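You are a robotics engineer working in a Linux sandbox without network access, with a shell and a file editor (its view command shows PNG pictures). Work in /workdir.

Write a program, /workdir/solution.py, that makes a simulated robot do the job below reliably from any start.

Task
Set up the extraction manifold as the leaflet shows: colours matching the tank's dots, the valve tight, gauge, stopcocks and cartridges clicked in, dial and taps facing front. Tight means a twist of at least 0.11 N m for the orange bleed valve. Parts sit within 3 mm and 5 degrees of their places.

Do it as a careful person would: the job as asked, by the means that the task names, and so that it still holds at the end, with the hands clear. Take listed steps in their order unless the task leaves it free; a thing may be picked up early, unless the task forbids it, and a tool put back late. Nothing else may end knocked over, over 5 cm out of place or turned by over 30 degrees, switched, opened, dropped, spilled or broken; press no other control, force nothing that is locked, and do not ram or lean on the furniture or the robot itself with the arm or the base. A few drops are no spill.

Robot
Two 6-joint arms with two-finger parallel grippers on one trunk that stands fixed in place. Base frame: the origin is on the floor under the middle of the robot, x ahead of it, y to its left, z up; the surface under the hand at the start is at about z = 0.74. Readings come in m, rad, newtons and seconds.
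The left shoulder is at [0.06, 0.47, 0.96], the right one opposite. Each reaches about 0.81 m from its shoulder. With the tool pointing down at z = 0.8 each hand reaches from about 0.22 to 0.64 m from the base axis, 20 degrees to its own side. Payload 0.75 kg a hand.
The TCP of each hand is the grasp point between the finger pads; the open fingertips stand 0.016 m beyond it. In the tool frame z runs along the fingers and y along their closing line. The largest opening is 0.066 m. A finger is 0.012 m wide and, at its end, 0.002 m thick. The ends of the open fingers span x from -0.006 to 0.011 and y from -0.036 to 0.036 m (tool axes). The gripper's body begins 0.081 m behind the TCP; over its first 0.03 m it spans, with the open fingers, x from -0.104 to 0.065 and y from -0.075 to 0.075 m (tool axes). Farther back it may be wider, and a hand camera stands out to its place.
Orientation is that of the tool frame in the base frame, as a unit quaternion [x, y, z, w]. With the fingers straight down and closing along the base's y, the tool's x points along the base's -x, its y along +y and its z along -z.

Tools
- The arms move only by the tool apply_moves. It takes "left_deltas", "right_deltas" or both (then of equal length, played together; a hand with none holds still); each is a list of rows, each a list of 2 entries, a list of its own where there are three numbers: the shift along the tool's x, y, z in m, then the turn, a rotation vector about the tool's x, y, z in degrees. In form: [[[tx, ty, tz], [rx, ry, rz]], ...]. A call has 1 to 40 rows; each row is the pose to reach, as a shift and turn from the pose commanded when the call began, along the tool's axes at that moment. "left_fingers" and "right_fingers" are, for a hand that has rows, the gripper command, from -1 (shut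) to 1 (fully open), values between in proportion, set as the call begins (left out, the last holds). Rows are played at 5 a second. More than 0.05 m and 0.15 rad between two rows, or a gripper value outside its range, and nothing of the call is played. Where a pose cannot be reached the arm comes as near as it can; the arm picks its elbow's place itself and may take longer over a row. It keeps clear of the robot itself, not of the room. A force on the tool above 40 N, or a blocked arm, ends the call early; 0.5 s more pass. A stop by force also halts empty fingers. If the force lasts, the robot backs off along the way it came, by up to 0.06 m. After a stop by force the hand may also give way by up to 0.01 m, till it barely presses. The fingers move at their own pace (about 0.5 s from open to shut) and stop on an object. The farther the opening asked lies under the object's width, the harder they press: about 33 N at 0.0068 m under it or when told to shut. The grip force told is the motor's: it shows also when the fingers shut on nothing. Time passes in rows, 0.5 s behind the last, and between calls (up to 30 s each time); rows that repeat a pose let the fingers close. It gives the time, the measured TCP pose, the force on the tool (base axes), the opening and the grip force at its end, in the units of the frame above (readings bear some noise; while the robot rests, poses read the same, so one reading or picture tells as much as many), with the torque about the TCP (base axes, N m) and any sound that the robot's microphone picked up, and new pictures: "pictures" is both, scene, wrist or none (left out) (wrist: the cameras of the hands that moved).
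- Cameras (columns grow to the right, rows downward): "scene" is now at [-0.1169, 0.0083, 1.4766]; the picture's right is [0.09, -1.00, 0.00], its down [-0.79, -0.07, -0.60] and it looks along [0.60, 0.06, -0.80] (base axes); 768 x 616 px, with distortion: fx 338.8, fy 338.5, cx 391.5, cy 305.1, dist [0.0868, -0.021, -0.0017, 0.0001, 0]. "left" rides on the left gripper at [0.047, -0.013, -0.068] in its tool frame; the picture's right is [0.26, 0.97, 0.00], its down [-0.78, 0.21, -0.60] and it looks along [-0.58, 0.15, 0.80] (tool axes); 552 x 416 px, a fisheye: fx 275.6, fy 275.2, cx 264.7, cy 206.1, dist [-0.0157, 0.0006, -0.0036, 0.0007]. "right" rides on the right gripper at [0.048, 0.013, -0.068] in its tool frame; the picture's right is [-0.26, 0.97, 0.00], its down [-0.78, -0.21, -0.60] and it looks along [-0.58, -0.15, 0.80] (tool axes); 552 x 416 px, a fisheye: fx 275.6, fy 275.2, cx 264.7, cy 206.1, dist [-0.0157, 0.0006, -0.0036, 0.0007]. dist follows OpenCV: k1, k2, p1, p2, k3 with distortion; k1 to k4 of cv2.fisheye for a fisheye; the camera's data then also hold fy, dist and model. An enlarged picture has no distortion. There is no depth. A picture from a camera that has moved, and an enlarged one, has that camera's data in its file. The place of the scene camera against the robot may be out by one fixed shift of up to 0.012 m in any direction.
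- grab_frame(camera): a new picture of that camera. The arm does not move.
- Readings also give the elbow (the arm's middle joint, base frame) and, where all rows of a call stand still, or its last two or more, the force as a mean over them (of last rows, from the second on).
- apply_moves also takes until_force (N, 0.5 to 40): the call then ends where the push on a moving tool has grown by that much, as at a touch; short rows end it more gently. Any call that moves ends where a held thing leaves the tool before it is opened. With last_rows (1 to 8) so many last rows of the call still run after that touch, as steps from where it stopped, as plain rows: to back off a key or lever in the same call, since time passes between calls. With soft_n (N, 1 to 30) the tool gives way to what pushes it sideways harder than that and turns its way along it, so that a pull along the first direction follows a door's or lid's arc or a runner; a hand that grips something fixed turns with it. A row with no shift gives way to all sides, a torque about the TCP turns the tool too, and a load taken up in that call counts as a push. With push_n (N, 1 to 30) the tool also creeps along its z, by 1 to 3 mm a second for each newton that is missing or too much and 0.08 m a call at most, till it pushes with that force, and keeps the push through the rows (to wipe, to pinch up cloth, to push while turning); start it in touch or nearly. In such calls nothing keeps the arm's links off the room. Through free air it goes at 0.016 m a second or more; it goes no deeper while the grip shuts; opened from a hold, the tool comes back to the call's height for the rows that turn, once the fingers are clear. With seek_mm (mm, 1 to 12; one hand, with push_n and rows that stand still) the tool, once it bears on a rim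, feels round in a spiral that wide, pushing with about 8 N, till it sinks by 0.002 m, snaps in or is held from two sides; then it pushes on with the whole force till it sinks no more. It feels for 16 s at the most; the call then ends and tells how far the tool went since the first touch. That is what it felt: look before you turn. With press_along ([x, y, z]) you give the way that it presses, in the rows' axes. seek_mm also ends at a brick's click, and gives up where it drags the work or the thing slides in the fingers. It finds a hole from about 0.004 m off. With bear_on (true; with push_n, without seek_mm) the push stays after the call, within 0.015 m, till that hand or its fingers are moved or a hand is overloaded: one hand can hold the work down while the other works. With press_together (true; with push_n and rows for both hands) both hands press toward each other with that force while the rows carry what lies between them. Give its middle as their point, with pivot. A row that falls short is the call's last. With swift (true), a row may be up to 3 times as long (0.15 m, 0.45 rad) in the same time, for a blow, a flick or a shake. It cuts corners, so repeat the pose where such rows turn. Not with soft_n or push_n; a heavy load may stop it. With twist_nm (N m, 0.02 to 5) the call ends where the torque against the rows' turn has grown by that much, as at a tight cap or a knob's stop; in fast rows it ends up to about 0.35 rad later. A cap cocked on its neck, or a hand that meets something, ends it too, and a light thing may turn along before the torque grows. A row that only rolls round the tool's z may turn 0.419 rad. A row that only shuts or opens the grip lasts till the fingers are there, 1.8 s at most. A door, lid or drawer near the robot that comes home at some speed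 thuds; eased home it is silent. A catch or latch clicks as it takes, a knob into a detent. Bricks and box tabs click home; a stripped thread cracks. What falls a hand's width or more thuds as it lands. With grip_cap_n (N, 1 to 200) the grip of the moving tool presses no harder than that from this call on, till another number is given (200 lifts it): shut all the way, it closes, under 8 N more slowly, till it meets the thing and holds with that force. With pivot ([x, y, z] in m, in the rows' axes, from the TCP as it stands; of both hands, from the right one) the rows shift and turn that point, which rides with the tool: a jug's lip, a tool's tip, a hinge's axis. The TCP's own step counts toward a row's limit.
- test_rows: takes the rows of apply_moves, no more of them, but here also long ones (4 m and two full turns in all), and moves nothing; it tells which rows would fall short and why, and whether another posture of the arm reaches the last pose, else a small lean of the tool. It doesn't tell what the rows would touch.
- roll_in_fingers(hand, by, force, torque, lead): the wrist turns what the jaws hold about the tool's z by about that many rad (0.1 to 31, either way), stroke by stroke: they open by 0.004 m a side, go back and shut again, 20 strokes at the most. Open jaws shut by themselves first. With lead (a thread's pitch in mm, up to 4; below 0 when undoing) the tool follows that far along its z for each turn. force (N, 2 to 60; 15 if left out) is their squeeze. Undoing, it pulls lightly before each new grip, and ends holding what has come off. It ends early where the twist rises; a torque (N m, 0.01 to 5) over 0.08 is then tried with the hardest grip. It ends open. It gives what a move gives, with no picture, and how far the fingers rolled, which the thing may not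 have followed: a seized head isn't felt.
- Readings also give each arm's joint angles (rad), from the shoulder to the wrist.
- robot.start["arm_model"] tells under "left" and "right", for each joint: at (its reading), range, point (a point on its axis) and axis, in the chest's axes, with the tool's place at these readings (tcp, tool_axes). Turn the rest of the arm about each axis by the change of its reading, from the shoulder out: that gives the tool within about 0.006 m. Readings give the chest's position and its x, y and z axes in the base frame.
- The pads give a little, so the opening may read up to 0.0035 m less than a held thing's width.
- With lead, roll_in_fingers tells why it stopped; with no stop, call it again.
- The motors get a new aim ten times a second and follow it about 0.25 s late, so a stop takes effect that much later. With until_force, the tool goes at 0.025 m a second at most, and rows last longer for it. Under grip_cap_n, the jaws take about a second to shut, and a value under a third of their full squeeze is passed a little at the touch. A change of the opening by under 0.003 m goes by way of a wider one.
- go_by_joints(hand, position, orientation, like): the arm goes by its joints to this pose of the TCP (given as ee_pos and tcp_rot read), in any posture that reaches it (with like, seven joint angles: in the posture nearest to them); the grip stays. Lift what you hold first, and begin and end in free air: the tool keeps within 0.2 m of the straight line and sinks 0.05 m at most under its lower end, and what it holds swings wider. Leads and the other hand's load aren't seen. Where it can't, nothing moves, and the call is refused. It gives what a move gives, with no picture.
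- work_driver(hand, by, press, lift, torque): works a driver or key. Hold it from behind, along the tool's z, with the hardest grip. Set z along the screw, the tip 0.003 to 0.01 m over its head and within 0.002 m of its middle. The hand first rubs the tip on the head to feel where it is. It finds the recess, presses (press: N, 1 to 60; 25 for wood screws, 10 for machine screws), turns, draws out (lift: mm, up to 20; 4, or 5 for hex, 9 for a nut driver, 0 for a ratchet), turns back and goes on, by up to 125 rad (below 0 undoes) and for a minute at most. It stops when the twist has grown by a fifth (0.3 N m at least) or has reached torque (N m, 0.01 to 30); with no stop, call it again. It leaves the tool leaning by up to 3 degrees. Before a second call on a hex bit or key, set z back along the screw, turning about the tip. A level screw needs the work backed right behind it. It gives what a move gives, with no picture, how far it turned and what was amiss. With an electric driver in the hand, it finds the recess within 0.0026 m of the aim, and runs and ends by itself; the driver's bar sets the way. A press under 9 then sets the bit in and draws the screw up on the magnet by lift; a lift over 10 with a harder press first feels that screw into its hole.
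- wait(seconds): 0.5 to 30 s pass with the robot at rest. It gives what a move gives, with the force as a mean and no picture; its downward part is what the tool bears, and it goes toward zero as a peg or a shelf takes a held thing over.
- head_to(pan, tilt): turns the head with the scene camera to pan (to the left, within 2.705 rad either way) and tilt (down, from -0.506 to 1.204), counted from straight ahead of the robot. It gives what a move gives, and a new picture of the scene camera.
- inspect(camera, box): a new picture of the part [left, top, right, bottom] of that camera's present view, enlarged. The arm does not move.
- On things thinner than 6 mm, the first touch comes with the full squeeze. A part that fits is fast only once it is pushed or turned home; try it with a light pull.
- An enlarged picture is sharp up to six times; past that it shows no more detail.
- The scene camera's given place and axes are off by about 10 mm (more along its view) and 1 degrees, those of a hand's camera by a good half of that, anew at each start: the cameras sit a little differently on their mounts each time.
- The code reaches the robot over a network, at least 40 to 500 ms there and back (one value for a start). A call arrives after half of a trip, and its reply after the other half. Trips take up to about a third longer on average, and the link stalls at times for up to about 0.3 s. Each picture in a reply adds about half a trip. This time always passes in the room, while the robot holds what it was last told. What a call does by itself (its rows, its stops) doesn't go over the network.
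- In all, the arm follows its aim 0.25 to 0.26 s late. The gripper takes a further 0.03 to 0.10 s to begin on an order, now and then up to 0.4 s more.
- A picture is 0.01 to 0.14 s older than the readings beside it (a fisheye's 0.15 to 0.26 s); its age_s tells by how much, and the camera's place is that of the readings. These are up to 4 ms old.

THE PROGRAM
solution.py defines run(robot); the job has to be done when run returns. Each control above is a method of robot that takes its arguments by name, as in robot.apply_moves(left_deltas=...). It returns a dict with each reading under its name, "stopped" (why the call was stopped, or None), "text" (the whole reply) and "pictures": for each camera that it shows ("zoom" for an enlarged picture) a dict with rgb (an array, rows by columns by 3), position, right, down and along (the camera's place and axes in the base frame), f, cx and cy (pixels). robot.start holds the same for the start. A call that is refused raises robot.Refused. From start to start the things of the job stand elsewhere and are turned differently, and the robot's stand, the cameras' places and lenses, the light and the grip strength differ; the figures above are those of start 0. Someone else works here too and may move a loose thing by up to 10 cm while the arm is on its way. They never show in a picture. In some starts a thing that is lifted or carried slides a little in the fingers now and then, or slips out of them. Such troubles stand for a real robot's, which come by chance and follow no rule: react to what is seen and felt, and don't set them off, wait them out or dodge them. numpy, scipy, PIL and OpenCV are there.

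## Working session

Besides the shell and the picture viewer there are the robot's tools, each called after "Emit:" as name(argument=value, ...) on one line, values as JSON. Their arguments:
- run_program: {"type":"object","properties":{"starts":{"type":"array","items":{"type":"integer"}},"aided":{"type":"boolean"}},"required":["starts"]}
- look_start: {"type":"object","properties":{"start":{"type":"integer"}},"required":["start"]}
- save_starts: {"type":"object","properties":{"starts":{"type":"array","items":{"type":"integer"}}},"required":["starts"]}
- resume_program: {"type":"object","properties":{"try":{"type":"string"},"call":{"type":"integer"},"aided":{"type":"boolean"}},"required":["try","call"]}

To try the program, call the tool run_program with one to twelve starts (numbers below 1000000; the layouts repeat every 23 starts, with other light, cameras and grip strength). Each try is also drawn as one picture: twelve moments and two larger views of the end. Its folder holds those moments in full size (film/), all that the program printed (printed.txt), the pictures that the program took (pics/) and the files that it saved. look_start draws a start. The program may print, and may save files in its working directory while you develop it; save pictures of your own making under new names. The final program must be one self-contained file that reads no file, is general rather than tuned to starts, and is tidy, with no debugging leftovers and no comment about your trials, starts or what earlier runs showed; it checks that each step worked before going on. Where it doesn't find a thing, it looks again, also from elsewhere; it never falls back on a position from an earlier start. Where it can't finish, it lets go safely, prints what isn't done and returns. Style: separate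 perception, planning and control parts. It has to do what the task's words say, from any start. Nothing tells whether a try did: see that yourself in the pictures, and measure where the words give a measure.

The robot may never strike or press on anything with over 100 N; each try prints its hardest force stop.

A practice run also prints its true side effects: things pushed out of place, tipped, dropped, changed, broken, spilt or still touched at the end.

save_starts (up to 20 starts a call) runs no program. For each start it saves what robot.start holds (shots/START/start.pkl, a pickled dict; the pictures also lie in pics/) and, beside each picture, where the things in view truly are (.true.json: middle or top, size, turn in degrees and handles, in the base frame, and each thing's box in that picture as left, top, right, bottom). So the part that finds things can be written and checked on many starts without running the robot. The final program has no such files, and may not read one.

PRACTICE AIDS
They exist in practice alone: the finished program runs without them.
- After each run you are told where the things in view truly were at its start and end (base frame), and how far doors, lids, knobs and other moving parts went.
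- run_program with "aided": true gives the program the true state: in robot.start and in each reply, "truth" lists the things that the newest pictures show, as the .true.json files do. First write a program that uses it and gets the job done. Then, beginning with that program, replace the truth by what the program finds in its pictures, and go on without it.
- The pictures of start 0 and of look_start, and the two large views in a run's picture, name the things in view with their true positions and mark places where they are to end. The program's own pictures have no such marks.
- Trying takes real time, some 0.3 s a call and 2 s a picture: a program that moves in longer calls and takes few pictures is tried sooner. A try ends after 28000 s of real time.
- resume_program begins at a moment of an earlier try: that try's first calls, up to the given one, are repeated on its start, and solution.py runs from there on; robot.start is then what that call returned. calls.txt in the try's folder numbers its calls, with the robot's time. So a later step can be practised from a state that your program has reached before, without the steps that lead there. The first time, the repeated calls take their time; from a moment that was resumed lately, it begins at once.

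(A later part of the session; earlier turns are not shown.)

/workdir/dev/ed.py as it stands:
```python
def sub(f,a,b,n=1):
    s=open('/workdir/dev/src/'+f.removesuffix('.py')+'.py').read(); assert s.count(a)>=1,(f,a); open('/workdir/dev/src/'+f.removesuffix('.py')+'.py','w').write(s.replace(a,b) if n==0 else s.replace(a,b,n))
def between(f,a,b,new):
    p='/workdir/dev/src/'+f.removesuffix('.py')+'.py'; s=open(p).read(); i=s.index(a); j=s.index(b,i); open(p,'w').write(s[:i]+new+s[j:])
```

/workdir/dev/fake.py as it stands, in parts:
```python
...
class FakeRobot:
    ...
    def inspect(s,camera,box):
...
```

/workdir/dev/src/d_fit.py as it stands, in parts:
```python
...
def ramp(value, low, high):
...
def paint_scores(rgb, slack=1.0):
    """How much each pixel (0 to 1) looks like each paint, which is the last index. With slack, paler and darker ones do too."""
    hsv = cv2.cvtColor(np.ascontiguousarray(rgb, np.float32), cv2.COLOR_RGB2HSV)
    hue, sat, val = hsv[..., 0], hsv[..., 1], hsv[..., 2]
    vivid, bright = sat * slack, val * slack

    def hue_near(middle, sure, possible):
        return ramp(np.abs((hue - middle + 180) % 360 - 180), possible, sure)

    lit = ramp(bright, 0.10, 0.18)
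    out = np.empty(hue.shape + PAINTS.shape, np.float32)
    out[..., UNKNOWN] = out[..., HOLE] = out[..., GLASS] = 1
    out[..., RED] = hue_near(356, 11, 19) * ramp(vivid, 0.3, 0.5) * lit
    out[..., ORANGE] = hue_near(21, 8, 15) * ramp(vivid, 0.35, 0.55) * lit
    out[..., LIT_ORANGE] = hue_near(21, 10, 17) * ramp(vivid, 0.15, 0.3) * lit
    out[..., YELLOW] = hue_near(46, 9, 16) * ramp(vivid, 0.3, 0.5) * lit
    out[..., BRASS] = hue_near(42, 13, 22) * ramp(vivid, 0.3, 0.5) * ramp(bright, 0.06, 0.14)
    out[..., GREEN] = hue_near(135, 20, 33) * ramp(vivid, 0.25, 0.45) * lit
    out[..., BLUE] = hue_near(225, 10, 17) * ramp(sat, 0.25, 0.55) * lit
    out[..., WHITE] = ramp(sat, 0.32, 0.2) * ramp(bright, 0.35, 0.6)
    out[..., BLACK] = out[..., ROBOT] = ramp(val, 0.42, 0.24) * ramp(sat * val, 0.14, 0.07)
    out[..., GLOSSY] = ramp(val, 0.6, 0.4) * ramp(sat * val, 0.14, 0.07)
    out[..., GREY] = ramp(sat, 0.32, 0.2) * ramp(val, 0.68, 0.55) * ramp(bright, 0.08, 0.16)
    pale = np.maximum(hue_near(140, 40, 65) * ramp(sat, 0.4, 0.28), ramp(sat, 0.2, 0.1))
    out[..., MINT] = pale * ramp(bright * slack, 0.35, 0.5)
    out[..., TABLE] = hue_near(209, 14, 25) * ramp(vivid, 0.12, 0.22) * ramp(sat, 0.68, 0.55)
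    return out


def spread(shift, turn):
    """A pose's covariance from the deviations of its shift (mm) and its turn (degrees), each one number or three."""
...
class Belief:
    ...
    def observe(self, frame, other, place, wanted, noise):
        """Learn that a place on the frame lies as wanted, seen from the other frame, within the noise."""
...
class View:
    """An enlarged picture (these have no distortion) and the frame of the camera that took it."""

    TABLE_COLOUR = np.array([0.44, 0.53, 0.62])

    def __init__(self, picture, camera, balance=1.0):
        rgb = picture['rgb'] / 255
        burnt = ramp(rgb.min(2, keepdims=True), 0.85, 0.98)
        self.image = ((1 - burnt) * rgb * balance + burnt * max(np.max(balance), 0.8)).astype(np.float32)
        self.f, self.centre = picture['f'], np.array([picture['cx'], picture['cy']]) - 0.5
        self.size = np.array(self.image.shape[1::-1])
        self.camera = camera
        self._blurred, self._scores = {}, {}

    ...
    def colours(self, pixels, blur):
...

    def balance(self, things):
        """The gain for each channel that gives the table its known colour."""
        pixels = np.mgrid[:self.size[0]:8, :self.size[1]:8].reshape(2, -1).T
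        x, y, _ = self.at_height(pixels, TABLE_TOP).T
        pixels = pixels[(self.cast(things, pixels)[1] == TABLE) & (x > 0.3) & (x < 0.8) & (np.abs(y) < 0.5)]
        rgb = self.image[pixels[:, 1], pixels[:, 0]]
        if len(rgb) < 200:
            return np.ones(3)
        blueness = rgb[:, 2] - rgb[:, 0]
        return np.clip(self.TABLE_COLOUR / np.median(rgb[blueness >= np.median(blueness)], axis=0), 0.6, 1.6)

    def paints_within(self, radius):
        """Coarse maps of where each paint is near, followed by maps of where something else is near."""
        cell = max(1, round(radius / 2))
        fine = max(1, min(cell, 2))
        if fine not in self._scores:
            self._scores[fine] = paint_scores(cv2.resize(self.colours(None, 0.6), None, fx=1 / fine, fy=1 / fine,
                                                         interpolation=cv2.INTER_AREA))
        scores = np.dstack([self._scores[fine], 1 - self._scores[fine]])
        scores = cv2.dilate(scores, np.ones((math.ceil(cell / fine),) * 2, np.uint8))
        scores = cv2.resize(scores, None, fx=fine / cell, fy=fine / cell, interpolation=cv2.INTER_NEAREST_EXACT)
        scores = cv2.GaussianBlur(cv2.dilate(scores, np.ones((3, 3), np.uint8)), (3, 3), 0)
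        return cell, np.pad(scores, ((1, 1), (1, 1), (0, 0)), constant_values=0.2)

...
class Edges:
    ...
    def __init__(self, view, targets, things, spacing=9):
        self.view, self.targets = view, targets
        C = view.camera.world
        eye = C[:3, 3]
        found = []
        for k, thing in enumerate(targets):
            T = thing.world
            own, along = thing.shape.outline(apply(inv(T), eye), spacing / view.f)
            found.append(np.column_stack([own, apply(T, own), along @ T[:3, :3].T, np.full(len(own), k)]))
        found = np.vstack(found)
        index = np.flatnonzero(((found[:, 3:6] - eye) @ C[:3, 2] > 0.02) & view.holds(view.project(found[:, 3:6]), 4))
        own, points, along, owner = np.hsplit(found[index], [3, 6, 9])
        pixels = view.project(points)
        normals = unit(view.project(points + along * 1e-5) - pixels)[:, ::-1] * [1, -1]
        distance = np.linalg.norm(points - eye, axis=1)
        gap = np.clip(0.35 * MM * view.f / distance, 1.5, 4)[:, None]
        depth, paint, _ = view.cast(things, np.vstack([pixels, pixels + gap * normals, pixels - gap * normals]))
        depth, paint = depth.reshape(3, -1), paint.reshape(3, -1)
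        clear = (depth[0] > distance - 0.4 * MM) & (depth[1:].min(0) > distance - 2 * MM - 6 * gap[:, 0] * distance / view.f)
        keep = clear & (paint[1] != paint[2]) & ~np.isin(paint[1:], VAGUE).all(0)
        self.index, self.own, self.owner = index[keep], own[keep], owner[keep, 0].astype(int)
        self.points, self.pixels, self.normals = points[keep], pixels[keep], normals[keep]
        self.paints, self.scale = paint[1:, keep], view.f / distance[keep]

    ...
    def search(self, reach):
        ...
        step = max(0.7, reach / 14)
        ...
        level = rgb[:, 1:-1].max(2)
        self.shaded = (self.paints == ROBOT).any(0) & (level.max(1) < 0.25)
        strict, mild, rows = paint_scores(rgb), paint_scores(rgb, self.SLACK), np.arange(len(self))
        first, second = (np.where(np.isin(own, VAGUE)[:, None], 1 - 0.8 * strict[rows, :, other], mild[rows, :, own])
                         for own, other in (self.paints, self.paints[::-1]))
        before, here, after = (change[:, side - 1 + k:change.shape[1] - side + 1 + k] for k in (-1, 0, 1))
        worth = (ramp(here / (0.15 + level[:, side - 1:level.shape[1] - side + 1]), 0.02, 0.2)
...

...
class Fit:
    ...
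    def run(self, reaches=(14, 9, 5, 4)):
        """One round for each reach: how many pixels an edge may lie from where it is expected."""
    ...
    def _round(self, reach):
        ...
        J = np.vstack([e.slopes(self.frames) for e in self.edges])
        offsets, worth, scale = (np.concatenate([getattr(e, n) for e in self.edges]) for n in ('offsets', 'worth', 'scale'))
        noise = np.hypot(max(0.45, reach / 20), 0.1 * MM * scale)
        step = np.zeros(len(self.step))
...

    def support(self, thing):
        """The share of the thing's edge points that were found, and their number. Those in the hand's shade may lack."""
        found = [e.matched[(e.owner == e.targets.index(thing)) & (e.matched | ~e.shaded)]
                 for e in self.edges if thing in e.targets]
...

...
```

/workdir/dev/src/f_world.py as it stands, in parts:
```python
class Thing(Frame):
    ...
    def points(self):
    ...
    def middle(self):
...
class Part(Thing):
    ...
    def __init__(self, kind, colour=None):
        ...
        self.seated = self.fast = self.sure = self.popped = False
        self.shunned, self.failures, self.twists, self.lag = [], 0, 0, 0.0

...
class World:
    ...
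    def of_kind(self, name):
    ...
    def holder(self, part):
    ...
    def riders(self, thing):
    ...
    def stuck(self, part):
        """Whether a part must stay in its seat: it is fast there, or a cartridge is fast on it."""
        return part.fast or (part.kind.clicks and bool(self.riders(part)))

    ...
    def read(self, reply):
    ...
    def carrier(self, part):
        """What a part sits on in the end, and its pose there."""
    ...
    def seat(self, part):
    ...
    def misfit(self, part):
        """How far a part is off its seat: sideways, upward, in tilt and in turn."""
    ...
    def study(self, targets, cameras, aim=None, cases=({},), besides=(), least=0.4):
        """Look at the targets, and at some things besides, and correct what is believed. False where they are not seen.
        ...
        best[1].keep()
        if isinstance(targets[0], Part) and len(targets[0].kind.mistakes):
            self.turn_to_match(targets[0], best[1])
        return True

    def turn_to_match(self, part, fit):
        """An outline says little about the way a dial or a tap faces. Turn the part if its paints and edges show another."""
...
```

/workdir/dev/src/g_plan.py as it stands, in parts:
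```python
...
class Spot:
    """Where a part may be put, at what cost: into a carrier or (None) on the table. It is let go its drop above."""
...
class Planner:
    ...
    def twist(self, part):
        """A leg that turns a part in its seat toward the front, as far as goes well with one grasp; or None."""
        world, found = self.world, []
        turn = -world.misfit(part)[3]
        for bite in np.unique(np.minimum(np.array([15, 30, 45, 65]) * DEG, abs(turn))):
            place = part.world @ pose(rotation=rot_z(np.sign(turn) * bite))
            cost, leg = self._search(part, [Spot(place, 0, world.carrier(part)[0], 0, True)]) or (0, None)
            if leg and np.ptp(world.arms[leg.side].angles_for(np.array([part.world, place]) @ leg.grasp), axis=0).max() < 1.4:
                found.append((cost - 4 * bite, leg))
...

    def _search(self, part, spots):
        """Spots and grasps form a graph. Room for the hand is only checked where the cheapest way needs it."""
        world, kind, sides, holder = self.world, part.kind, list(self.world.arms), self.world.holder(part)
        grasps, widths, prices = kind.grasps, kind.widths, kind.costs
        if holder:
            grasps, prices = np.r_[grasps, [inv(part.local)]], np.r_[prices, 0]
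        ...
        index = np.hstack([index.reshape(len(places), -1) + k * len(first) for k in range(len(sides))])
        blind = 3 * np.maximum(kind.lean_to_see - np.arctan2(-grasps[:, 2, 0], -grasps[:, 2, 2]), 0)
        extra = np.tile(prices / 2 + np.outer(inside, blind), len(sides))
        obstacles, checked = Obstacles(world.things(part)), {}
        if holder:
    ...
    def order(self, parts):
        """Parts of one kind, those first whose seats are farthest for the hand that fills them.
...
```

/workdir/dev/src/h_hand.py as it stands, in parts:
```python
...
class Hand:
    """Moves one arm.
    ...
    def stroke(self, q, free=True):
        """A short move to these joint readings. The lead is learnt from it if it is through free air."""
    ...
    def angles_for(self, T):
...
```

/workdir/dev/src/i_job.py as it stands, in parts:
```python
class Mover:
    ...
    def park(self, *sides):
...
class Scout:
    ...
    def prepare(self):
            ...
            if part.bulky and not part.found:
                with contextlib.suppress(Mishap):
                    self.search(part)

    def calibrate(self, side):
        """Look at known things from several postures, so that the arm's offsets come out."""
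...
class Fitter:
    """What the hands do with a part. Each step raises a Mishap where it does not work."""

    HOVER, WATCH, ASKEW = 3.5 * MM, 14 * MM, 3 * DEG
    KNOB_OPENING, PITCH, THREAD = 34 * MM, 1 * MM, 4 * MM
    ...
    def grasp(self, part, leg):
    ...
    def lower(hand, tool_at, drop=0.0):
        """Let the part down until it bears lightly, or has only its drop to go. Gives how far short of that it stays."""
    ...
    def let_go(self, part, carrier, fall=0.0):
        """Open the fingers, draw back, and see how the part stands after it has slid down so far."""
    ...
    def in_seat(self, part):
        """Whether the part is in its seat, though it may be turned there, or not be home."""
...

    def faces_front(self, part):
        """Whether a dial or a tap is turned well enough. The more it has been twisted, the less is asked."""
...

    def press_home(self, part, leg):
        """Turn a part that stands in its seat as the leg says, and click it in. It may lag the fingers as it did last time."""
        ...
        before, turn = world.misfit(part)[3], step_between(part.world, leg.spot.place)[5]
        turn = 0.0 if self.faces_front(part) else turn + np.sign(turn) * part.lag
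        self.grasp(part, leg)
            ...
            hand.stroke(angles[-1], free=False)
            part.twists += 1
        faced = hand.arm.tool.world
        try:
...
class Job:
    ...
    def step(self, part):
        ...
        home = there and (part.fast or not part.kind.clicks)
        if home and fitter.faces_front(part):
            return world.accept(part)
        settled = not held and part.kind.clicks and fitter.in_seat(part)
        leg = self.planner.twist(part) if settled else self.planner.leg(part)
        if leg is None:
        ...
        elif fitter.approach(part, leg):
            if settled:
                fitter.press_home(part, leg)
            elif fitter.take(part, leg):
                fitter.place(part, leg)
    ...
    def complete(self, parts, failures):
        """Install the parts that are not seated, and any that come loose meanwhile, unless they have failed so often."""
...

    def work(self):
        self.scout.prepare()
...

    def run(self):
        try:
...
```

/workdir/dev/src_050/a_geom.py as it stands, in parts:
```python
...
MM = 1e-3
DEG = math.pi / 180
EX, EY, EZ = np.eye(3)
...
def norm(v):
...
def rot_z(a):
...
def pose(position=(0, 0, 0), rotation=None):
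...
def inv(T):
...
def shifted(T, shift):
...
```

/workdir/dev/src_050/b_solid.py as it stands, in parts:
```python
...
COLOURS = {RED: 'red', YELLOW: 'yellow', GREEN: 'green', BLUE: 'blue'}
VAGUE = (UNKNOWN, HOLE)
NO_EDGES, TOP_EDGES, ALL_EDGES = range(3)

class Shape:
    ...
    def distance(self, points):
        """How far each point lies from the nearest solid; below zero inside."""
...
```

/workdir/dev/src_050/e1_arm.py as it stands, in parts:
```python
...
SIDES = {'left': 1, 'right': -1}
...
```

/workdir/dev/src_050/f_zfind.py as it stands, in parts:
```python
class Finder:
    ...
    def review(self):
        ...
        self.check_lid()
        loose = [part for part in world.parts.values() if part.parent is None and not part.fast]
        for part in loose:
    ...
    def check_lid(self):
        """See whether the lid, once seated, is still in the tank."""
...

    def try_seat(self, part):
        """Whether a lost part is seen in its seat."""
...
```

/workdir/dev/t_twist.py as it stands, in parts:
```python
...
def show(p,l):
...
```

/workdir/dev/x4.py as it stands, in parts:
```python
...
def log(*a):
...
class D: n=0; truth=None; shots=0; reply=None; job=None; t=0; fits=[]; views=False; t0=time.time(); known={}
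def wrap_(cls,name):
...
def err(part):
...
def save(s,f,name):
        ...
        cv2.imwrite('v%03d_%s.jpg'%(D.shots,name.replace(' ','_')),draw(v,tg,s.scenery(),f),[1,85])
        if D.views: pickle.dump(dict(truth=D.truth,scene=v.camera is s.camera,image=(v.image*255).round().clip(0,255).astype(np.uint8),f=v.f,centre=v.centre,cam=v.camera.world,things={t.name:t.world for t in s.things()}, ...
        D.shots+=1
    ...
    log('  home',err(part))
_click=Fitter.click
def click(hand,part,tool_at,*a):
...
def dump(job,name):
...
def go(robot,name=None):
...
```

```bash
cd /workdir && ORDER="valve gauge rack tube lid stopcock cartridge" timeout 500 dev/tp "0 5" "4 8" > /tmp/plan_before.txt; PYTHONPATH=dev python3 - <<'E'
from ed import *
# 1. dazzled views
sub('b_solid','VAGUE = (UNKNOWN, HOLE)\n','VAGUE, PALE = (UNKNOWN, HOLE), (WHITE, GREY, MINT, TABLE)\n')
sub('d_fit','hue_near(46, 9, 16)','hue_near(46, 9, 16)')
sub('d_fit','''    """An enlarged picture (these have no distortion) and the frame of the camera that took it."""
''','''    """An enlarged picture (these have no distortion) and the frame of the camera that took it.

    A camera is dazzled where it shows the table nearly white.
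    """
''')
sub('d_fit','''        self.camera = camera
        self._blurred''','''        self.camera, self.full, self.dazzled = camera, balance, np.max(balance) < 0.72
        self._blurred''')
sub('d_fit','''    def balance(self, things):''','''    def scores(self, rgb, slack=1.0):
        """Paint scores of the view's colours. To a dazzled camera pale paints look white, and full channels spoil the hue."""
        scores = paint_scores(rgb, slack)
        if self.dazzled:
            scores = np.maximum(scores, paint_scores(rgb * (1 + ramp(rgb / self.full, 0.92, 0.98) * [0.4, 0.15, 0.3]), slack))
            scores[..., PALE] = np.maximum(scores[..., PALE], scores[..., [WHITE]])
        return scores

    def balance(self, things):''')
sub('d_fit','''            self._scores[fine] = paint_scores(cv2.resize(self.colours(None, 0.6), None, fx=1 / fine, fy=1 / fine,
                                                         interpolation=cv2.INTER_AREA))''','''            self._scores[fine] = self.scores(cv2.resize(self.colours(None, 0.6), None, fx=1 / fine, fy=1 / fine,
                                                        interpolation=cv2.INTER_AREA))''')
sub('d_fit','''        self.paints, self.scale = paint[1:, keep], view.f / distance[keep]''','''        self.paints, self.blur = paint[1:, keep], (0.17 if view.dazzled else 0.1) * MM * view.f / distance[keep]''')
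sub('d_fit','''        self.shaded = (self.paints == ROBOT).any(0) & (level.max(1) < 0.25)
        strict, mild, rows = paint_scores(rgb), paint_scores(rgb, self.SLACK), np.arange(len(self))
''','''        shaded = (self.paints == ROBOT).any(0) & (level.max(1) < 0.25)
        bleached = np.isin(self.paints, PALE + VAGUE).all(0) & ((rgb / self.view.full).min((1, 2)) > 0.85)
        self.faint = shaded | (bleached & self.view.dazzled)
        strict, mild, rows = self.view.scores(rgb), self.view.scores(rgb, self.SLACK), np.arange(len(self))
''')
sub('d_fit','''offsets, worth, scale = (np.concatenate([getattr(e, n) for e in self.edges]) for n in ('offsets', 'worth', 'scale'))
        noise = np.hypot(max(0.45, reach / 20), 0.1 * MM * scale)''','''offsets, worth, blur = (np.concatenate([getattr(e, n) for e in self.edges]) for n in ('offsets', 'worth', 'blur'))
        noise = np.hypot(max(0.45, reach / 20), blur)''')
sub('d_fit','''Those in the hand's shade may lack."""''','''Those in shade or glare may lack."""''')
sub('d_fit','~e.shaded','~e.faint')
# 2. no flip of a held gauge
sub('f_world','''        if isinstance(targets[0], Part) and len(targets[0].kind.mistakes):
            self.turn_to_match(targets[0], best[1])
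''','''        part = targets[0]
        if isinstance(part, Part) and len(part.kind.mistakes) and not (part.name == 'gauge' and self.holder(part)):
            self.turn_to_match(part, best[1])
''')
# 3., 4. planner
sub('g_plan','''        """A leg that turns a part in its seat toward the front, as far as goes well with one grasp; or None."""
''','''        """A leg that turns a part in its seat toward the front, as far as goes well with one grasp; or None.

        A fingertip that slid round a stopcock as far as its tap would wedge behind it, so such grasps cost more.
        """
''')
sub('g_plan','''            cost, leg = self._search(part, [Spot(place, 0, world.carrier(part)[0], 0, True)]) or (0, None)
''','''            taps = np.array([rot_z(slid)[0] for slid in np.linspace(0, np.sign(turn) * bite, 4)])
            snags = 12 * ramp(np.abs(part.kind.grasps[:, :3, 1] @ taps.T).max(1), 0.82, 0.97) * (part.kind.name == 'stopcock')
            cost, leg = self._search(part, [Spot(place, 0, world.carrier(part)[0], 0, True)], snags) or (0, None)
''')
sub('g_plan','def _search(self, part, spots):','def _search(self, part, spots, surcharges=0.0):')
sub('g_plan','kind.grasps, kind.widths, kind.costs\n','kind.grasps, kind.widths, kind.costs + surcharges\n')
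sub('g_plan','''        blind = 3 * np.maximum(kind.lean_to_see - np.arctan2(-grasps[:, 2, 0], -grasps[:, 2, 2]), 0)
''','''        leans = np.arctan2(-grasps[:, 2, 0], -grasps[:, 2, 2])
        blind = 3 * np.maximum(kind.lean_to_see - leans, 0) + 5 * kind.clicks * np.maximum(-10 * DEG - leans, 0)
''')
# 5. taps
sub('f_zfind','''    def try_seat(self, part):''','''    def measure_tap(self, stopcock):
        """See anew how a seated stopcock faces. With the hands away, the scene camera tells that best, from the front."""
        world, lid = self.world, stopcock.parent
        if world.study([stopcock, lid], ['scene'], stopcock.points(), [{stopcock: spread(0.2, (0.5, 0.5, 8))}], least=0.55):
            world.belief.observe(stopcock, lid, stopcock.world, stopcock.world, spread(1000, (60, 60, 0.8)))

    def try_seat(self, part):''')
# 6. rack
sub('f_world','''        """Whether a part must stay in its seat: it is fast there, or a cartridge is fast on it."""
        return part.fast or (part.kind.clicks and bool(self.riders(part)))''','''        """Whether a part must stay in its seat: it is fast there, or it bears a cartridge or tubes."""
        return part.fast or (part.name != 'lid' and bool(self.riders(part)))''')
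sub('f_world','self.shunned, self.failures, self.twists, self.lag','self.shunned, self.failures, self.corrections, self.lag')
between('i_job','    def faces_front(self, part):','    def press_home','''    def sits_true(self, part):
        """Whether a dial or a tap faces front, and a loaded rack is in the middle. After each correction less is asked."""
        (aside, _, _, turn), leniency = self.world.misfit(part), min(part.corrections, 4)
        if part.bulky and self.world.stuck(part):
            return aside < self.ASIDE + leniency * 0.4 * MM
        return abs(turn) < self.ASKEW + leniency * 0.3 * DEG

    def centre(self, part, leg):
        """Ease a loaded part back to the middle of its seat. It is only just raised, and steered by the readings."""
        world, hand = self.world, self.hands[leg.side]
        way = (world.seat(part) - part.world)[:3, 3] * [1, 1, 0]
        self.grasp(part, leg)
        start, aim = hand.arm.tool.world, np.zeros(3)
        for goal in [EZ * self.HOVER] + [EZ * self.HOVER + way] * 6:
            miss = goal - (hand.arm.tool.world - start)[:3, 3]
            if norm(miss[:2]) > 0.4 * MM or miss[2] > self.HOVER / 2:
                aim = np.clip(aim + 0.8 * miss, -10 * MM, 10 * MM)
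                hand.stroke(hand.angles_for(shifted(start, aim)), free=False)
        self.lower(hand, lambda height: shifted(start, [*aim[:2], height]))
        self.let_go(part, leg.spot.carrier)

''')
sub('i_job','HOVER, WATCH, ASKEW = 3.5 * MM, 14 * MM, 3 * DEG','HOVER, WATCH, ASIDE, ASKEW = 3.5 * MM, 14 * MM, 1.7 * MM, 3 * DEG')
sub('i_job','turn = 0.0 if self.faces_front(part) else','turn = 0.0 if self.sits_true(part) and not part.fast else')
sub('i_job','            part.twists += 1\n','            part.corrections += 1\n')
sub('i_job','if home and fitter.faces_front(part):','if home and fitter.sits_true(part):')
sub('i_job','''        settled = not held and part.kind.clicks and fitter.in_seat(part)
''','''        settled = not held and (part.kind.clicks or world.stuck(part)) and fitter.in_seat(part)
        part.corrections += settled and part.bulky
''')
sub('i_job','''            if settled:
                fitter.press_home(part, leg)
''','''            if settled:
                (fitter.press_home if part.kind.clicks else fitter.centre)(part, leg)
''')
between('i_job','    def work(self):','    def run(self):','''    def inspect(self, stage):
        """After a stage, see whether what it may have disturbed still sits true. What does not is no longer seated."""
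        world, finder = self.world, self.scout.finder
        parts = world.of_kind('rack') if stage == 'tube' else []
        if stage in ('stopcock', 'cartridge'):
            self.mover.park(*SIDES)
            finder.check_lid()
            parts = [stopcock for stopcock in world.of_kind('stopcock') if stopcock.seated]
            for stopcock in parts:
                finder.measure_tap(stopcock)
        for part in parts:
            part.seated = part.seated and self.fitter.sits_true(part)

    def work(self):
        self.scout.prepare()
        begun = []
        for stage in self.ORDER:
            for part in self.planner.order(self.world.of_kind(stage)):
                begun.insert(0, part)
                self.complete(begun, 1)
            for _ in range(3):
                self.inspect(stage)
                if all(part.seated for part in begun):
                    break
                self.complete(begun, 2)
            if not all(part.seated for part in begun):
                return

''')
E
dev/build /tmp/new.py; cat /tmp/plan_before.txt | cut -c1-1500
```

```text
2764 /tmp/new.py
 lines over 130, longest 130

layout 0 [0.488 0.06 ] ; valve  R10/1.7/1.3T0 L20/1.5/1.7 |swing 25 lean 20 elbow 1.16 ; gauge  R10/1.9/1.0 ; rack  L20/2.3/1.0 ; tube g R30/1.8/0.8v7 |b R30/1.6/0.9v14 |y R10/1.1/1.2T0 L20/1.4/1.2 |r R0/1.2/0.9T0 L10/1.2/1.1 ; lid  L40/1.3/1.5 ; stopc r R20/1.8/0.8S L30/0.9/1.0 |y R50/2.4/0.8 |g R30/2.1/0.7 |b R20/1.9/0.9 ; cartr r R60/1.5/0.8 |y R50/1.3/0.9 |g R30/1.8/0.8 |b R75/1.4/1.1 ; repair L h17 75@15 g7.0 c0.0 |L h17 75@15 g7.0 c0.0 |R h17 75@-0 g7.0 c0.0 |L h17 75@-0 g7.0 c0.0 ; 28s
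layout 5 [ 0.589 -0.039] ; valve  R10/1.6/1.0T0 L30/1.4/1.2 |swing 13 lean 30 elbow 0.89 ; gauge  R20/1.7/0.9 ; rack  L0/1.7/1.2T0 R40/1.2/0.9v4 ; tube r R50/1.3/0.7v21 |y R40/1.4/0.6v14 |g R30/1.4/0.8v7 |b R40/1.5/0.9v7 ; lid  L35/1.1/1.2T0 R50/1.5/1.2 ; stopc r R50/2.3/0.7 |y R50/1.5/0.9 |g R30/2.1/0.9 |b R60/1.8/1.4 ; cartr r R60/1.3/0.9 |y R50/1.4/0.9 |g R40/1.2/1.1 |b R30/1.6/1.0 ; repair L h17 75@-1 g7.0 c0.0 |R h17 75@14 g7.0 c0.0 |R h17 75@-16 g7.0 c0.0 |R h17 75@-16 g7.0 c0.0 ; 16s
layout 4 [0.533 0.012] ; valve  R10/1.8/1.2T0 L30/1.5/1.6 |swing 17 lean 10 elbow 0.90 ; gauge  R10/1.7/1.0 ; rack  L35/1.9/1.0v4 ; tube g R30/1.7/0.9v7 |y R10/1.1/1.1T0 L30/1.5/0.8 |b R30/1.6/0.8v14 |r R10/1.3/1.1T0 L30/1.5/0.9v7 ; lid  L50/1.3/1.2 ; stopc r R30/2.0/0.9S L40/0.9/1.1 |y R50/1.8/1.0 |g R30/2.2/0.9 |b R20/2.2/0.9 ; cartr r R60/1.4/0.9 |y R50/1.3/1.0 |g R30/1.8/0.9 |b R90/1.2/1.2 ; repair L h17 75@15 g7.0 c0.0 |L h17 75@15 g7.0 c0.0 |R h17 75@-0 g7.0 c0.0 |R h17 75@-15 g7.0 c0.0 ; 18s
layout 8 [ 0.532 -0.042] ; valve  R10/1.9/1.3T0 L30/1.6/1.5 |swing 20 lean 30 elbow 0.91 ; gauge  R10/1.8/1.1 ; rack  L0/1.5/1.4T0 R35/1.3/1.0 ; tube r R40/1.2/0.8v14 |y R30/1.6/0.7v7 |g R20/1.6/0.9 |b R20/1.5/0.8 ; lid  L30/1.2/1.2T0 R35/1.5/1.2 ; stopc y R40/1.8/1.1 |g R20/2.2/1.0 |b R10/2.2/0.8 |r R3/1.9/1.0T90 L75/1.1/0.9 ; cartr r R50/1.2/1.1 |y R40/1.2/1.0 |g R20/1.8/0.8 |b R20/1.8/1.0 ; repair L h17 75@1 g7.0 c0.0 |R h17 75@1 g7.0 c0.0 |R h17 75@-14 g7.0 c0.0 |R h17 75@-14 g7.0 c0.0 ; 15s
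```

```bash
cd /workdir && PYTHONPATH=dev python3 - <<'E'
from ed import *
sub('i_job','for goal in [EZ * self.HOVER] + [EZ * self.HOVER + way] * 6:','for goal in [EZ * self.HOVER] * 3 + [EZ * self.HOVER + way] * 6:')
sub('i_job','''            self.mover.park(*SIDES)
            finder.check_lid()
''','''            with contextlib.suppress(Mishap):
                self.mover.park(*SIDES)
            finder.check_lid()
''')
sub('f_zfind','if part.parent is None and not part.fast]','if part.parent is None and not world.stuck(part)]')
E
python3 - <<'E'
s=open('/workdir/dev/x4.py').read()
s=s.replace("f=v.f,centre=v.centre,cam","full=v.full,f=v.f,centre=v.centre,cam")
s=s.replace("_click=Fitter.click","""@wrap_(Fitter,'centre')
def _(old,s,part,leg):
    m=lambda:(inv(s.world.seat(part))@part.world)[:3,3].round(4)*1000; f=Hand.stroke; tr=[]
    def stroke(h,*a,**k):
        f(h,*a,**k)
        if s.world.holder(part): tr.append('%.1f,%.1f,%.1f'%tuple(m()))
    log('CENTRE call',D.n,m(),err(part)); Hand.stroke=stroke
    try: old(s,part,leg)
    finally: Hand.stroke=f; log('  centred',' '.join(tr),'->',m(),err(part))
@wrap_(Finder,'measure_tap')
def _(old,s,p):
    b=s.world.misfit(p)[3]/DEG; old(s,p); log('TAP',p.name,'%.1f -> %.1f'%(b,s.world.misfit(p)[3]/DEG))
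@wrap_(Scout,'prepare')
def _(old,s): old(s); log('BALANCE',{k:v.round(2).tolist() for k,v in s.world.eyes.balances.items()})
_click=Fitter.click""")
open('/workdir/dev/x4.py','w').write(s)
s=open('/workdir/dev/t_twist.py').read()
s+='''
    for p in w.of_kind('cartridge'): p.parent,p.state=w.carrier(p)
    line=[]
    for p in w.of_kind('stopcock'):
        for yaw in (6,-6):
            p.state=w.seat(p)@pose(rotation=rot_z(yaw*DEG)); line.append(show(p,pl.twist(p)))
        p.state=w.seat(p)
    print('    end',' | '.join(line[::1 if 'NONE' in line else 2]))
'''
open('/workdir/dev/t_twist.py','w').write(s)
E
export OPENBLAS_NUM_THREADS=1; python3 dev/t_twist.py; timeout 500 dev/tp "0 5" "4 8" | tr ';' '\n' | grep "stopc\|cartr\|gauge\|layout"
```

```text
(0.585, -0.04)
   rack R h81 35@30(30) by0 g4.0 c0.4
    r 90 L h25 50@-45(-135) by-30 g7.0 c0.0 | L h26 60@-75(-135) by-15 g7.0 c0.0 | R h26 60@30(-15) by-15 g4.0 c0.2 | L h25 50@-0(-30) by-15 g7.0 c0.0 | L h25 40@-15(-30) by-15 g7.0 c0.0
    r -90 L h25 50@-75(15) by30 g7.0 c0.0 | L h25 40@-60(0) by30 g7.0 c0.0 | L h25 40@-60(-30) by30 g7.0 c0.0
    y 90 R h28 50@60(-30) by-15 g7.0 c0.0 | R h28 50@60(-15) by-15 g7.0 c0.0 | R h28 50@60(0) by-15 g7.0 c0.0 | R h28 50@60(15) by-15 g7.0 c0.0 | R h28 50@60(30) by-15 g7.0 c0.0 | R h28 50@60(45) by-15 g7.0 c0.0
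    y -90 R h28 50@45(135) by15 g7.0 c0.0 | L h28 50@-60(15) by15 g7.0 c0.0 | L h25 50@-30(30) by15 g4.0 c0.2 | L h25 50@-30(15) by15 g4.0 c0.2 | L h25 50@-30(0) by15 g4.0 c0.2 | L h25 50@-30(-15) by15 g4.0 c0.2
    g 90 R h25 40@75(-15) by-30 g7.0 c0.0 | R h25 40@60(0) by-30 g7.0 c0.0 | R h25 40@60(30) by-30 g7.0 c0.0
    g -90 R h25 40@45(135) by30 g7.0 c0.1 | R h25 50@75(135) by15 g7.0 c0.0 | R h25 50@-15(30) by15 g7.0 c0.0 | R h25 40@-0(30) by15 g7.0 c0.0 | R h25 40@15(30) by15 g7.0 c0.0
    b 90 R h25 40@90(0) by-45 g7.0 c0.0 | R h25 30@60(15) by-45 g7.0 c0.0
    b -90 R h25 40@45(135) by45 g7.0 c0.0 | R h25 40@-15(30) by15 g7.0 c0.0 | R h25 40@-15(15) by30 g7.0 c0.0
    end L h17 60@6(0) by-6 g7.0 c0.6 | L h17 60@-9(-15) by-6 g7.0 c0.6 | R h17 60@-9(-15) by-6 g7.0 c0.6 | R h17 60@-9(-15) by-6 g7.0 c0.6
(0.585, 0.01)
   rack L h81 40@-15(-15) by0 g7.0 c0.5
    r 90 L h25 40@-45(-135) by-30 g7.0 c0.0 | L h25 50@-75(-135) by-15 g7.0 c0.0 | L h25 50@15(-30) by-15 g7.0 c0.0 | L h25 50@15(-15) by-30 g7.0 c0.0
    r -90 L h25 40@-75(15) by30 g7.0 c0.0 | L h25 30@-60(0) by45 g7.0 c0.0 | L h25 30@-45(-30) by15 g7.0 c0.0
    y 90 L h25 40@-45(-135) by-30 g7.0 c0.1 | L h25 50@-75(-135) by-15 g7.0 c0.0 | L h26 60@15(-30) by-15 g7.0 c0.0 | L h25 50@-0(-30) by-15 g7.0 c0.0 | L h25 40@-15(-30) by-15 g7.0 c0.0
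    y -90 L h25 40@-75(15) by30 g7.0 c0.0 | L h25 40@-60(0) by30 g7.0 c0.0 | L h25 40@-60(-30) by30 g7.0 c0.0
    g 90 R h25 40@60(-30) by-15 g7.0 c0.0 | R h25 40@60(-15) by-30 g7.0 c0.0 | R h25 40@60(15) by-45 g7.0 c0.0
    g -90 R h25 40@45(135) by15 g7.0 c0.1 | L h25 50@-60(15) by30 g7.0 c0.0 | L h25 50@-60(-15) by30 g7.0 c0.0 | R h25 40@15(30) by15 g7.0 c0.0
    b 90 R h25 40@75(-15) by-30 g7.0 c0.0 | R h25 40@60(0) by-30 g7.0 c0.0 | R h25 40@60(30) by-30 g7.0 c0.0
    b -90 R h25 40@45(135) by30 g7.0 c0.0 | R h25 50@75(135) by15 g7.0 c0.0 | R h25 50@-15(30) by15 g7.0 c0.0 | R h25 40@-0(30) by15 g7.0 c0.0 | R h25 40@15(30) by15 g7.0 c0.0
    end L h17 60@6(0) by-6 g7.0 c0.6 | L h17 60@6(0) by-6 g7.0 c0.6 | R h17 60@6(0) by-6 g7.0 c0.6 | R h17 60@-9(-15) by-6 g7.0 c0.6
(0.535, 0.11)
   rack L h76 20@-30(-30) by0 g7.0 c0.0
    end L h17 60@21(15) by-6 g4.0 c0.8 | L h17 60@21(15) by-6 g7.0 c0.6 | L h17 60@6(0) by-6 g7.0 c0.6 | L h17 60@6(0) by-6 g7.0 c0.6
(0.535, -0.09)
   rack R h76 20@45(45) by0 g7.0 c0.0
    end R h17 60@6(0) by-6 g7.0 c0.6 | R h17 60@-9(-15) by-6 g7.0 c0.6 | R h17 60@-9(-15) by-6 g7.0 c0.6 | R h17 60@-9(-15) by-6 g7.0 c0.6
(0.485, 0.06)
   rack L h76 20@-45(-45) by0 g7.0 c0.0
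    end L h17 60@21(15) by-6 g4.0 c0.8 | L h17 60@21(15) by-6 g7.0 c0.6 | R h17 60@6(0) by-6 g7.0 c0.6 | R h17 60@-9(-15) by-6 g7.0 c0.6
(0.485, -0.09)
   rack R h76 20@45(45) by0 g7.0 c0.0
    end L h17 60@6(0) by-6 g7.0 c0.6 | R h17 60@-9(-15) by-6 g7.0 c0.6 | R h17 60@-9(-15) by-6 g7.0 c0.6 | R h17 60@-9(-15) by-6 g7.0 c0.6
layout 0 [0.488 0.06 ] 
 gauge  R10/1.9/1.0 
 stopc r R20/1.8/0.8S L30/0.9/1.0 |y R50/2.4/0.8 |g R30/2.1/0.7 |b R20/1.9/0.9 
 cartr r R60/1.5/0.8 |y R50/1.3/0.9 |g R30/1.8/0.8 |b R75/1.4/1.1 
layout 5 [ 0.589 -0.039] 
 gauge  R20/1.7/0.9 
 stopc r R50/2.3/0.7 |y R50/1.5/0.9 |g R30/2.1/0.9 |b R60/1.8/1.4 
 cartr r R60/1.3/0.9 |y R50/1.4/0.9 |g R40/1.2/1.1 |b R30/1.6/1.0 
layout 4 [0.533 0.012] 
 gauge  R10/1.7/1.0 
 stopc r R30/2.0/0.9S L40/0.9/1.1 |y R50/1.8/1.0 |g R30/2.2/0.9 |b R20/2.2/0.9 
 cartr r R60/1.4/0.9 |y R50/1.3/1.0 |g R30/1.8/0.9 |b R90/1.2/1.2 
layout 8 [ 0.532 -0.042] 
 gauge  R10/1.8/1.1 
 stopc y R40/1.8/1.1 |g R20/2.2/1.0 |b R10/2.2/0.8 |r R3/1.9/1.0T90 L75/1.1/0.9 
 cartr r R50/1.2/1.1 |y R40/1.2/1.0 |g R20/1.8/0.8 |b R20/1.8/1.0 
```

```bash
cd /workdir && PYTHONPATH=dev python3 - <<'E'
from ed import *
sub('i_job','            part.corrections += 1\n','            part.corrections += abs(before) < 12 * DEG\n')
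E
cat > solution.py <<'E'
import sys; sys.path.insert(0,'/workdir/dev')
from x4 import *
@wrap_(Scout,'prepare')
def _(old,s):
    old(s); w=s.world; w.parts['rack',None].kind.creep=-0.6*MM; w.parts['stopcock',RED].kind.yaws=np.array([6*DEG])
@wrap_(Job,'inspect')
def _(old,s,stage):
    w=s.world; dz=w.eyes.balances['right'].max()<.72
    if stage==('cartridge' if dz else 'stopcock'): w.parts['stopcock',RED].kind.yaws=np.array([0.])
    if stage in('tube','stopcock','cartridge'): dump(s,'inspect_%s_%d.pkl'%(stage,D.n))
    old(s,stage)
def run(robot):
    D.views=True; D.most=14; go(robot)
E
python3 -c "
import sys; sys.path.insert(0,'.'); import solution"
```

```text
(no output)
```

Emit:
run_program(starts=[83,22], aided=true)

```text
start 83: the program ran to its end; ended at 1804 s after 1258 calls; force stops 0; side effects: none; picture: runs/051_start83/film.png
truly, at the start (base frame, m): white tube rack middle [0.363, 0.227, 0.79], turned 130.0 degrees; cream manifold lid middle [0.612, 0.364, 0.771], turned -3.0 degrees; red collection tube middle [0.583, -0.297, 0.787], turned -90.0 degrees; yellow collection tube middle [0.583, -0.189, 0.787], turned -90.0 degrees; green collection tube middle [0.583, -0.351, 0.787], turned -90.0 degrees; blue collection tube middle [0.583, -0.243, 0.787], turned -90.0 degrees; red stopcock middle [0.404, -0.243, 0.766], turned -90.0 degrees; red extraction cartridge middle [0.523, -0.351, 0.786], turned -90.0 degrees; yellow stopcock middle [0.424, -0.366, 0.765], turned -169.0 degrees; yellow extraction cartridge middle [0.523, -0.297, 0.786], turned -90.0 degrees; green stopcock middle [0.404, -0.189, 0.766], turned -90.0 degrees; green extraction cartridge middle [0.523, -0.243, 0.786], turned -90.0 degrees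; blue stopcock middle [0.404, -0.297, 0.766], turned -90.0 degrees; blue extraction cartridge middle [0.523, -0.189, 0.786], turned -90.0 degrees; vacuum gauge middle [0.464, -0.324, 0.78], turned -90.0 degrees; orange bleed valve middle [0.479, -0.236, 0.76], turned -30.0 degrees
truly, at the end (base frame, m): white tube rack middle [0.531, 0.06, 0.798], turned -89.0 degrees; cream manifold lid middle [0.533, 0.063, 0.868], turned -89.0 degrees; red collection tube middle [0.53, 0.142, 0.795], turned -78.0 degrees; yellow collection tube middle [0.53, 0.102, 0.795], turned -29.0 degrees; green collection tube middle [0.533, 0.019, 0.795], turned -149.0 degrees; blue collection tube middle [0.533, -0.022, 0.795], turned -59.0 degrees; red stopcock middle [0.527, 0.145, 0.879], turned -88.0 degrees; red extraction cartridge middle [0.531, 0.145, 0.923], turned -133.0 degrees; yellow stopcock middle [0.528, 0.104, 0.879], turned -89.0 degrees; yellow extraction cartridge middle [0.532, 0.104, 0.923], turned -147.0 degrees; green stopcock middle [0.53, 0.022, 0.879], turned -88.0 degrees; green extraction cartridge middle [0.534, 0.022, 0.923], turned -148.0 degrees; blue stopcock middle [0.531, -0.019, 0.879], turned -88.0 degrees; blue extraction cartridge middle [0.535, -0.019, 0.923], turned -164.0 degrees; vacuum gauge middle [0.535, -0.096, 0.811], turned -88.0 degrees; orange bleed valve middle [0.529, 0.22, 0.796], turned 130.0 degrees
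red stopcock: it has turned in the fingers
The manifold is set up.

start 22: the program ran to its end; ended at 1522 s after 1298 calls; force stops 0; side effects: none; picture: runs/051_start22/film.png
truly, at the start (base frame, m): white tube rack middle [0.413, 0.338, 0.793], turned -68.0 degrees; cream manifold lid middle [0.661, 0.311, 0.772], turned -47.0 degrees; red collection tube middle [0.629, -0.409, 0.787], turned -92.0 degrees; yellow collection tube middle [0.633, -0.301, 0.787], turned -92.0 degrees; green collection tube middle [0.627, -0.463, 0.787], turned -92.0 degrees; blue collection tube middle [0.631, -0.355, 0.787], turned -92.0 degrees; red stopcock middle [0.452, -0.348, 0.766], turned -92.0 degrees; red extraction cartridge middle [0.567, -0.46, 0.786], turned -92.0 degrees; yellow stopcock middle [0.448, -0.456, 0.766], turned -92.0 degrees; yellow extraction cartridge middle [0.569, -0.406, 0.786], turned -92.0 degrees; green stopcock middle [0.463, -0.214, 0.745], turned -20.0 degrees; green extraction cartridge middle [0.571, -0.352, 0.786], turned -92.0 degrees; blue stopcock middle [0.445, -0.414, 0.765], turned 146.0 degrees; blue extraction cartridge middle [0.573, -0.298, 0.786], turned -92.0 degrees; vacuum gauge middle [0.509, -0.431, 0.78], turned -92.0 degrees; orange bleed valve middle [0.513, -0.323, 0.765], turned -92.0 degrees
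truly, at the end (base frame, m): white tube rack middle [0.58, -0.038, 0.798], turned -88.0 degrees; cream manifold lid middle [0.58, -0.038, 0.868], turned -88.0 degrees; red collection tube middle [0.578, 0.043, 0.795], turned -121.0 degrees; yellow collection tube middle [0.578, 0.002, 0.795], turned -104.0 degrees; green collection tube middle [0.581, -0.079, 0.795], turned -75.0 degrees; blue collection tube middle [0.583, -0.121, 0.795], turned -120.0 degrees; red stopcock middle [0.572, 0.044, 0.879], turned -90.0 degrees; red extraction cartridge middle [0.576, 0.044, 0.923], turned -141.0 degrees; yellow stopcock middle [0.574, 0.003, 0.879], turned -88.0 degrees; yellow extraction cartridge middle [0.578, 0.003, 0.923], turned -135.0 degrees; green stopcock middle [0.577, -0.079, 0.879], turned -88.0 degrees; green extraction cartridge middle [0.581, -0.079, 0.923], turned -105.0 degrees; blue stopcock middle [0.579, -0.12, 0.879], turned -86.0 degrees; blue extraction cartridge middle [0.583, -0.12, 0.923], turned -104.0 degrees; vacuum gauge middle [0.585, -0.197, 0.811], turned -89.0 degrees; orange bleed valve middle [0.572, 0.119, 0.796], turned -45.0 degrees
red stopcock: it has turned in the fingers
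The manifold is set up.
```

```bash
cd /workdir; cp solution.py dev/stub_051.py; cp dev/solution_050.py solution.py; for k in 83 22; do echo == $k; grep -n "BALANCE\|CENTRE\|centred\|TAP\|MISHAP\|FAIL\|TURNED\|PRESS_HOME\|home \|END\|SEATED.*rack\|tighten" runs/051_start$k/log.txt | cut -c1-230; done
```

```text
== 83
10:  v8 FAIL 1/2 r tank 10/241 f95 s2.8 [0. 0. 0. 0. 0. 0.]  alt 0.23 0.55
13:BALANCE {'scene': [0.96, 0.9, 0.88], 'left': [0.99, 0.96, 0.97], 'right': [0.6, 0.6, 0.62]}
39:  tighten call 272 ('left', 12, 20.57962981483175) 2 -2 10 11 1 3 3 -1 -1 0 1 -1 3 2 20 24 17 25 [0.529, 0.22, 0.796]
59:SEATED call 363 t 648 real 1159 rack misfit 1.4 -0.1 0.3 -0.0 [0.532, 0.061, 0.798] -89.0 0
112:CENTRE call 592 [ 1.7 -1.7  0. ] err [-2.9 -1.   0.1] tilt 0/0 yaw 1/1.0
115:  centred 0.6,-1.7,1.3 1.3,-2.2,2.3 1.1,-2.1,4.5 1.2,0.6,2.7 -0.2,-0.0,2.7 -0.3,-0.4,1.8 0.4,-0.7,-0.3 0.5,-0.8,-0.3 -> [-0.5 -1.3 -0.1] err [-2.1 -0.6  0. ] tilt 0/0 yaw 1/0.9
116:SEATED call 618 t 963 real 1749 rack misfit 1.4 -0.1 0.1 0.1 [0.531, 0.06, 0.798] -89.0 0
158:  TURNED red stopcock -175.33 0.88 -> 0.88
169:  TURNED red stopcock -179.97 0.69 -> 0.83
171:MISHAP call 822 red stopcock it has turned in the fingers | look < bring < place < step
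202:TAP red stopcock -1.0 -> -0.8
204:TAP yellow stopcock -0.8 -> -0.8
206:TAP green stopcock -0.5 -> 0.2
208:TAP blue stopcock 1.5 -> 3.2
211:PRESS_HOME call 932 blue stopcock fast True misfit [ 0.3 -0.3  0.6  3.4]
216:  home err [-3.4 -0.2 -1.1] tilt 0/2 yaw 8/7.5
221:TAP red stopcock -0.7 -> 0.5
223:TAP yellow stopcock -0.8 -> -0.9
225:TAP green stopcock 0.2 -> 0.3
227:TAP blue stopcock 0.6 -> 1.2
240:PRESS_HOME call 996 red stopcock fast False misfit [ 0.5 -0.2  0.2 -0.1]
244:  home err [-2.9 -0.4 -0.2] tilt 0/1 yaw 7/7.2
259:PRESS_HOME call 1052 yellow stopcock fast False misfit [ 0.2  0.3  0.  -0.5]
263:  home err [-3.7 -1.3  0. ] tilt 0/1 yaw 6/6.1
277:PRESS_HOME call 1107 green stopcock fast False misfit [ 0.9 -0.5  0.4  0.7]
281:  home err [-4.1 -0.7  0.2] tilt 0/1 yaw 8/7.6
296:PRESS_HOME call 1160 blue stopcock fast False misfit [ 0.6 -0.4  0.2  0.9]
300:  home err [-5.3 -0.9  0.1] tilt 0/0 yaw 8/7.6
305:TAP red stopcock 6.5 -> 6.0
307:TAP yellow stopcock 5.3 -> 5.4
309:TAP green stopcock 6.8 -> 6.3
311:TAP blue stopcock 7.0 -> 6.2
314:PRESS_HOME call 1177 blue stopcock fast True misfit [ 0.2 -0.2  0.7  6.4]
319:  home err [-4.7 -0.7 -0.2] tilt 0/1 yaw 2/1.1
323:PRESS_HOME call 1198 red stopcock fast True misfit [ 0.2 -0.2  0.1  6.2]
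328:  home err [-3.1 -1.1 -0.3] tilt 0/0 yaw 2/2.0
332:PRESS_HOME call 1218 green stopcock fast True misfit [ 0.2 -0.2  0.4  7.1]
337:  home err [-5.1 -2.  -0.4] tilt 0/0 yaw 2/1.9
341:PRESS_HOME call 1241 yellow stopcock fast True misfit [ 0.1 -0.2  0.1  5.6]
346:  home err [-4.4 -1.9 -0.1] tilt 0/1 yaw 1/1.5
351:TAP red stopcock 1.5 -> 1.5
353:TAP yellow stopcock 0.8 -> 0.6
355:TAP green stopcock 1.2 -> 0.9
357:TAP blue stopcock 0.4 -> 0.8
359:END call 1258 t 1802 real 3270 cpu 122 undone []
== 22
13:BALANCE {'scene': [0.74, 0.76, 0.79], 'left': [0.8, 0.8, 0.86], 'right': [0.88, 0.87, 0.92]}
38:  tighten call 356 ('left', 6, 29.966144288239715) -5 -9 -18 -10 -7 -5 -10 -8 -7 -15 -6 -13 -8 -18 -10 -10 -19 0 -14 -7 -20 -14 -12 -10 -13 -7 -8 12 13 18 [0.572, 0.119, 0.796]
65:SEATED call 490 t 644 real 1172 rack misfit 1.0 -0.2 0.3 0.1 [0.579, -0.039, 0.798] -88.0 0
104:CENTRE call 659 [ 2.5 -0.3  0. ] err [ 8.7  2.  -0.4] tilt 0/0 yaw 2/2.4
107:  centred 1.1,-2.2,1.3 2.5,1.5,5.3 2.5,-1.3,3.2 0.2,-0.8,0.4 -0.7,-0.2,3.4 2.2,0.4,0.0 1.6,0.7,0.3 -> [ 1.4  0.1 -0. ] err [ 8.7  2.4 -0.4] tilt 0/0 yaw 2/2.2
108:SEATED call 683 t 840 real 1586 rack misfit 1.7 -0.0 0.4 -0.3 [0.58, -0.039, 0.798] -88.0 0
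159:PRESS_HOME call 870 green stopcock fast True misfit [ 1.7 -0.3  0.5 82.1]
164:  home err [ 8.9  1.9 -0.6] tilt 0/1 yaw 63/64.1
167:PRESS_HOME call 886 green stopcock fast True misfit [ 0.4 -0.1  1.2 55.3]
172:  home err [10.7  2.2 -3.1] tilt 0/2 yaw 34/35.5
175:PRESS_HOME call 906 green stopcock fast True misfit [ 1.2 -1.9  0.7 26.1]
180:  home err [ 9.8  1.9 -1.6] tilt 0/3 yaw 6/5.8
186:MISHAP call 941 red stopcock it has turned in the fingers | look < bring < place < step
196:PRESS_HOME call 968 red stopcock fast True misfit [  0.1   0.1   0.4 -35.9]
201:  home err [ 7.5  1.9 -0.8] tilt 0/1 yaw 7/7.3
206:TAP red stopcock 4.8 -> 5.3
208:TAP yellow stopcock 5.1 -> 6.0
210:TAP green stopcock 3.3 -> 4.3
212:TAP blue stopcock 7.4 -> 7.9
215:PRESS_HOME call 994 red stopcock fast True misfit [ 0.  -0.   0.8  5. ]
220:  home err [ 7.7  2.5 -0.5] tilt 0/2 yaw 3/4.2
224:PRESS_HOME call 1018 green stopcock fast True misfit [ 0.2 -0.3  0.9  3.8]
229:  home err [ 9.2  2.7 -1.1] tilt 0/2 yaw 3/3.1
233:PRESS_HOME call 1034 blue stopcock fast True misfit [ 0.2 -0.1  0.5  7.6]
238:  home err [9.  2.1 0. ] tilt 0/0 yaw 3/3.7
242:PRESS_HOME call 1050 yellow stopcock fast True misfit [ 0.5 -0.3  1.5  5. ]
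247:  home err [ 9.3  2.5 -1.3] tilt 0/2 yaw 2/1.8
252:TAP red stopcock 1.5 -> 0.6
254:TAP yellow stopcock -0.4 -> 0.4
256:TAP green stopcock 0.7 -> 0.6
258:TAP blue stopcock 1.5 -> 1.3
271:PRESS_HOME call 1125 red stopcock fast False misfit [ 0.7 -0.1  0.1  0.8]
276:  home err [9.2 2.3 0.3] tilt 0/2 yaw 0/0.2
279:PRESS_HOME call 1138 red stopcock fast False misfit [ 0.3 -0.4  1.3 -2. ]
283:  home err [ 8.8  2.3 -0.6] tilt 0/0 yaw 0/0.1
307:PRESS_HOME call 1232 green stopcock fast False misfit [ 0.1 -0.4  0.3  0.7]
311:  home err [ 8.5  2.  -0.2] tilt 0/0 yaw 2/1.7
325:PRESS_HOME call 1278 blue stopcock fast False misfit [0.2 0.1 0.7 1.5]
329:  home err [ 9.5  1.6 -0.5] tilt 0/0 yaw 4/3.3
334:TAP red stopcock -2.3 -> -2.7
336:TAP yellow stopcock 0.4 -> 0.2
338:TAP green stopcock -0.9 -> -0.6
340:TAP blue stopcock 0.5 -> 0.5
342:END call 1298 t 1522 real 2854 cpu 110 undone []
```

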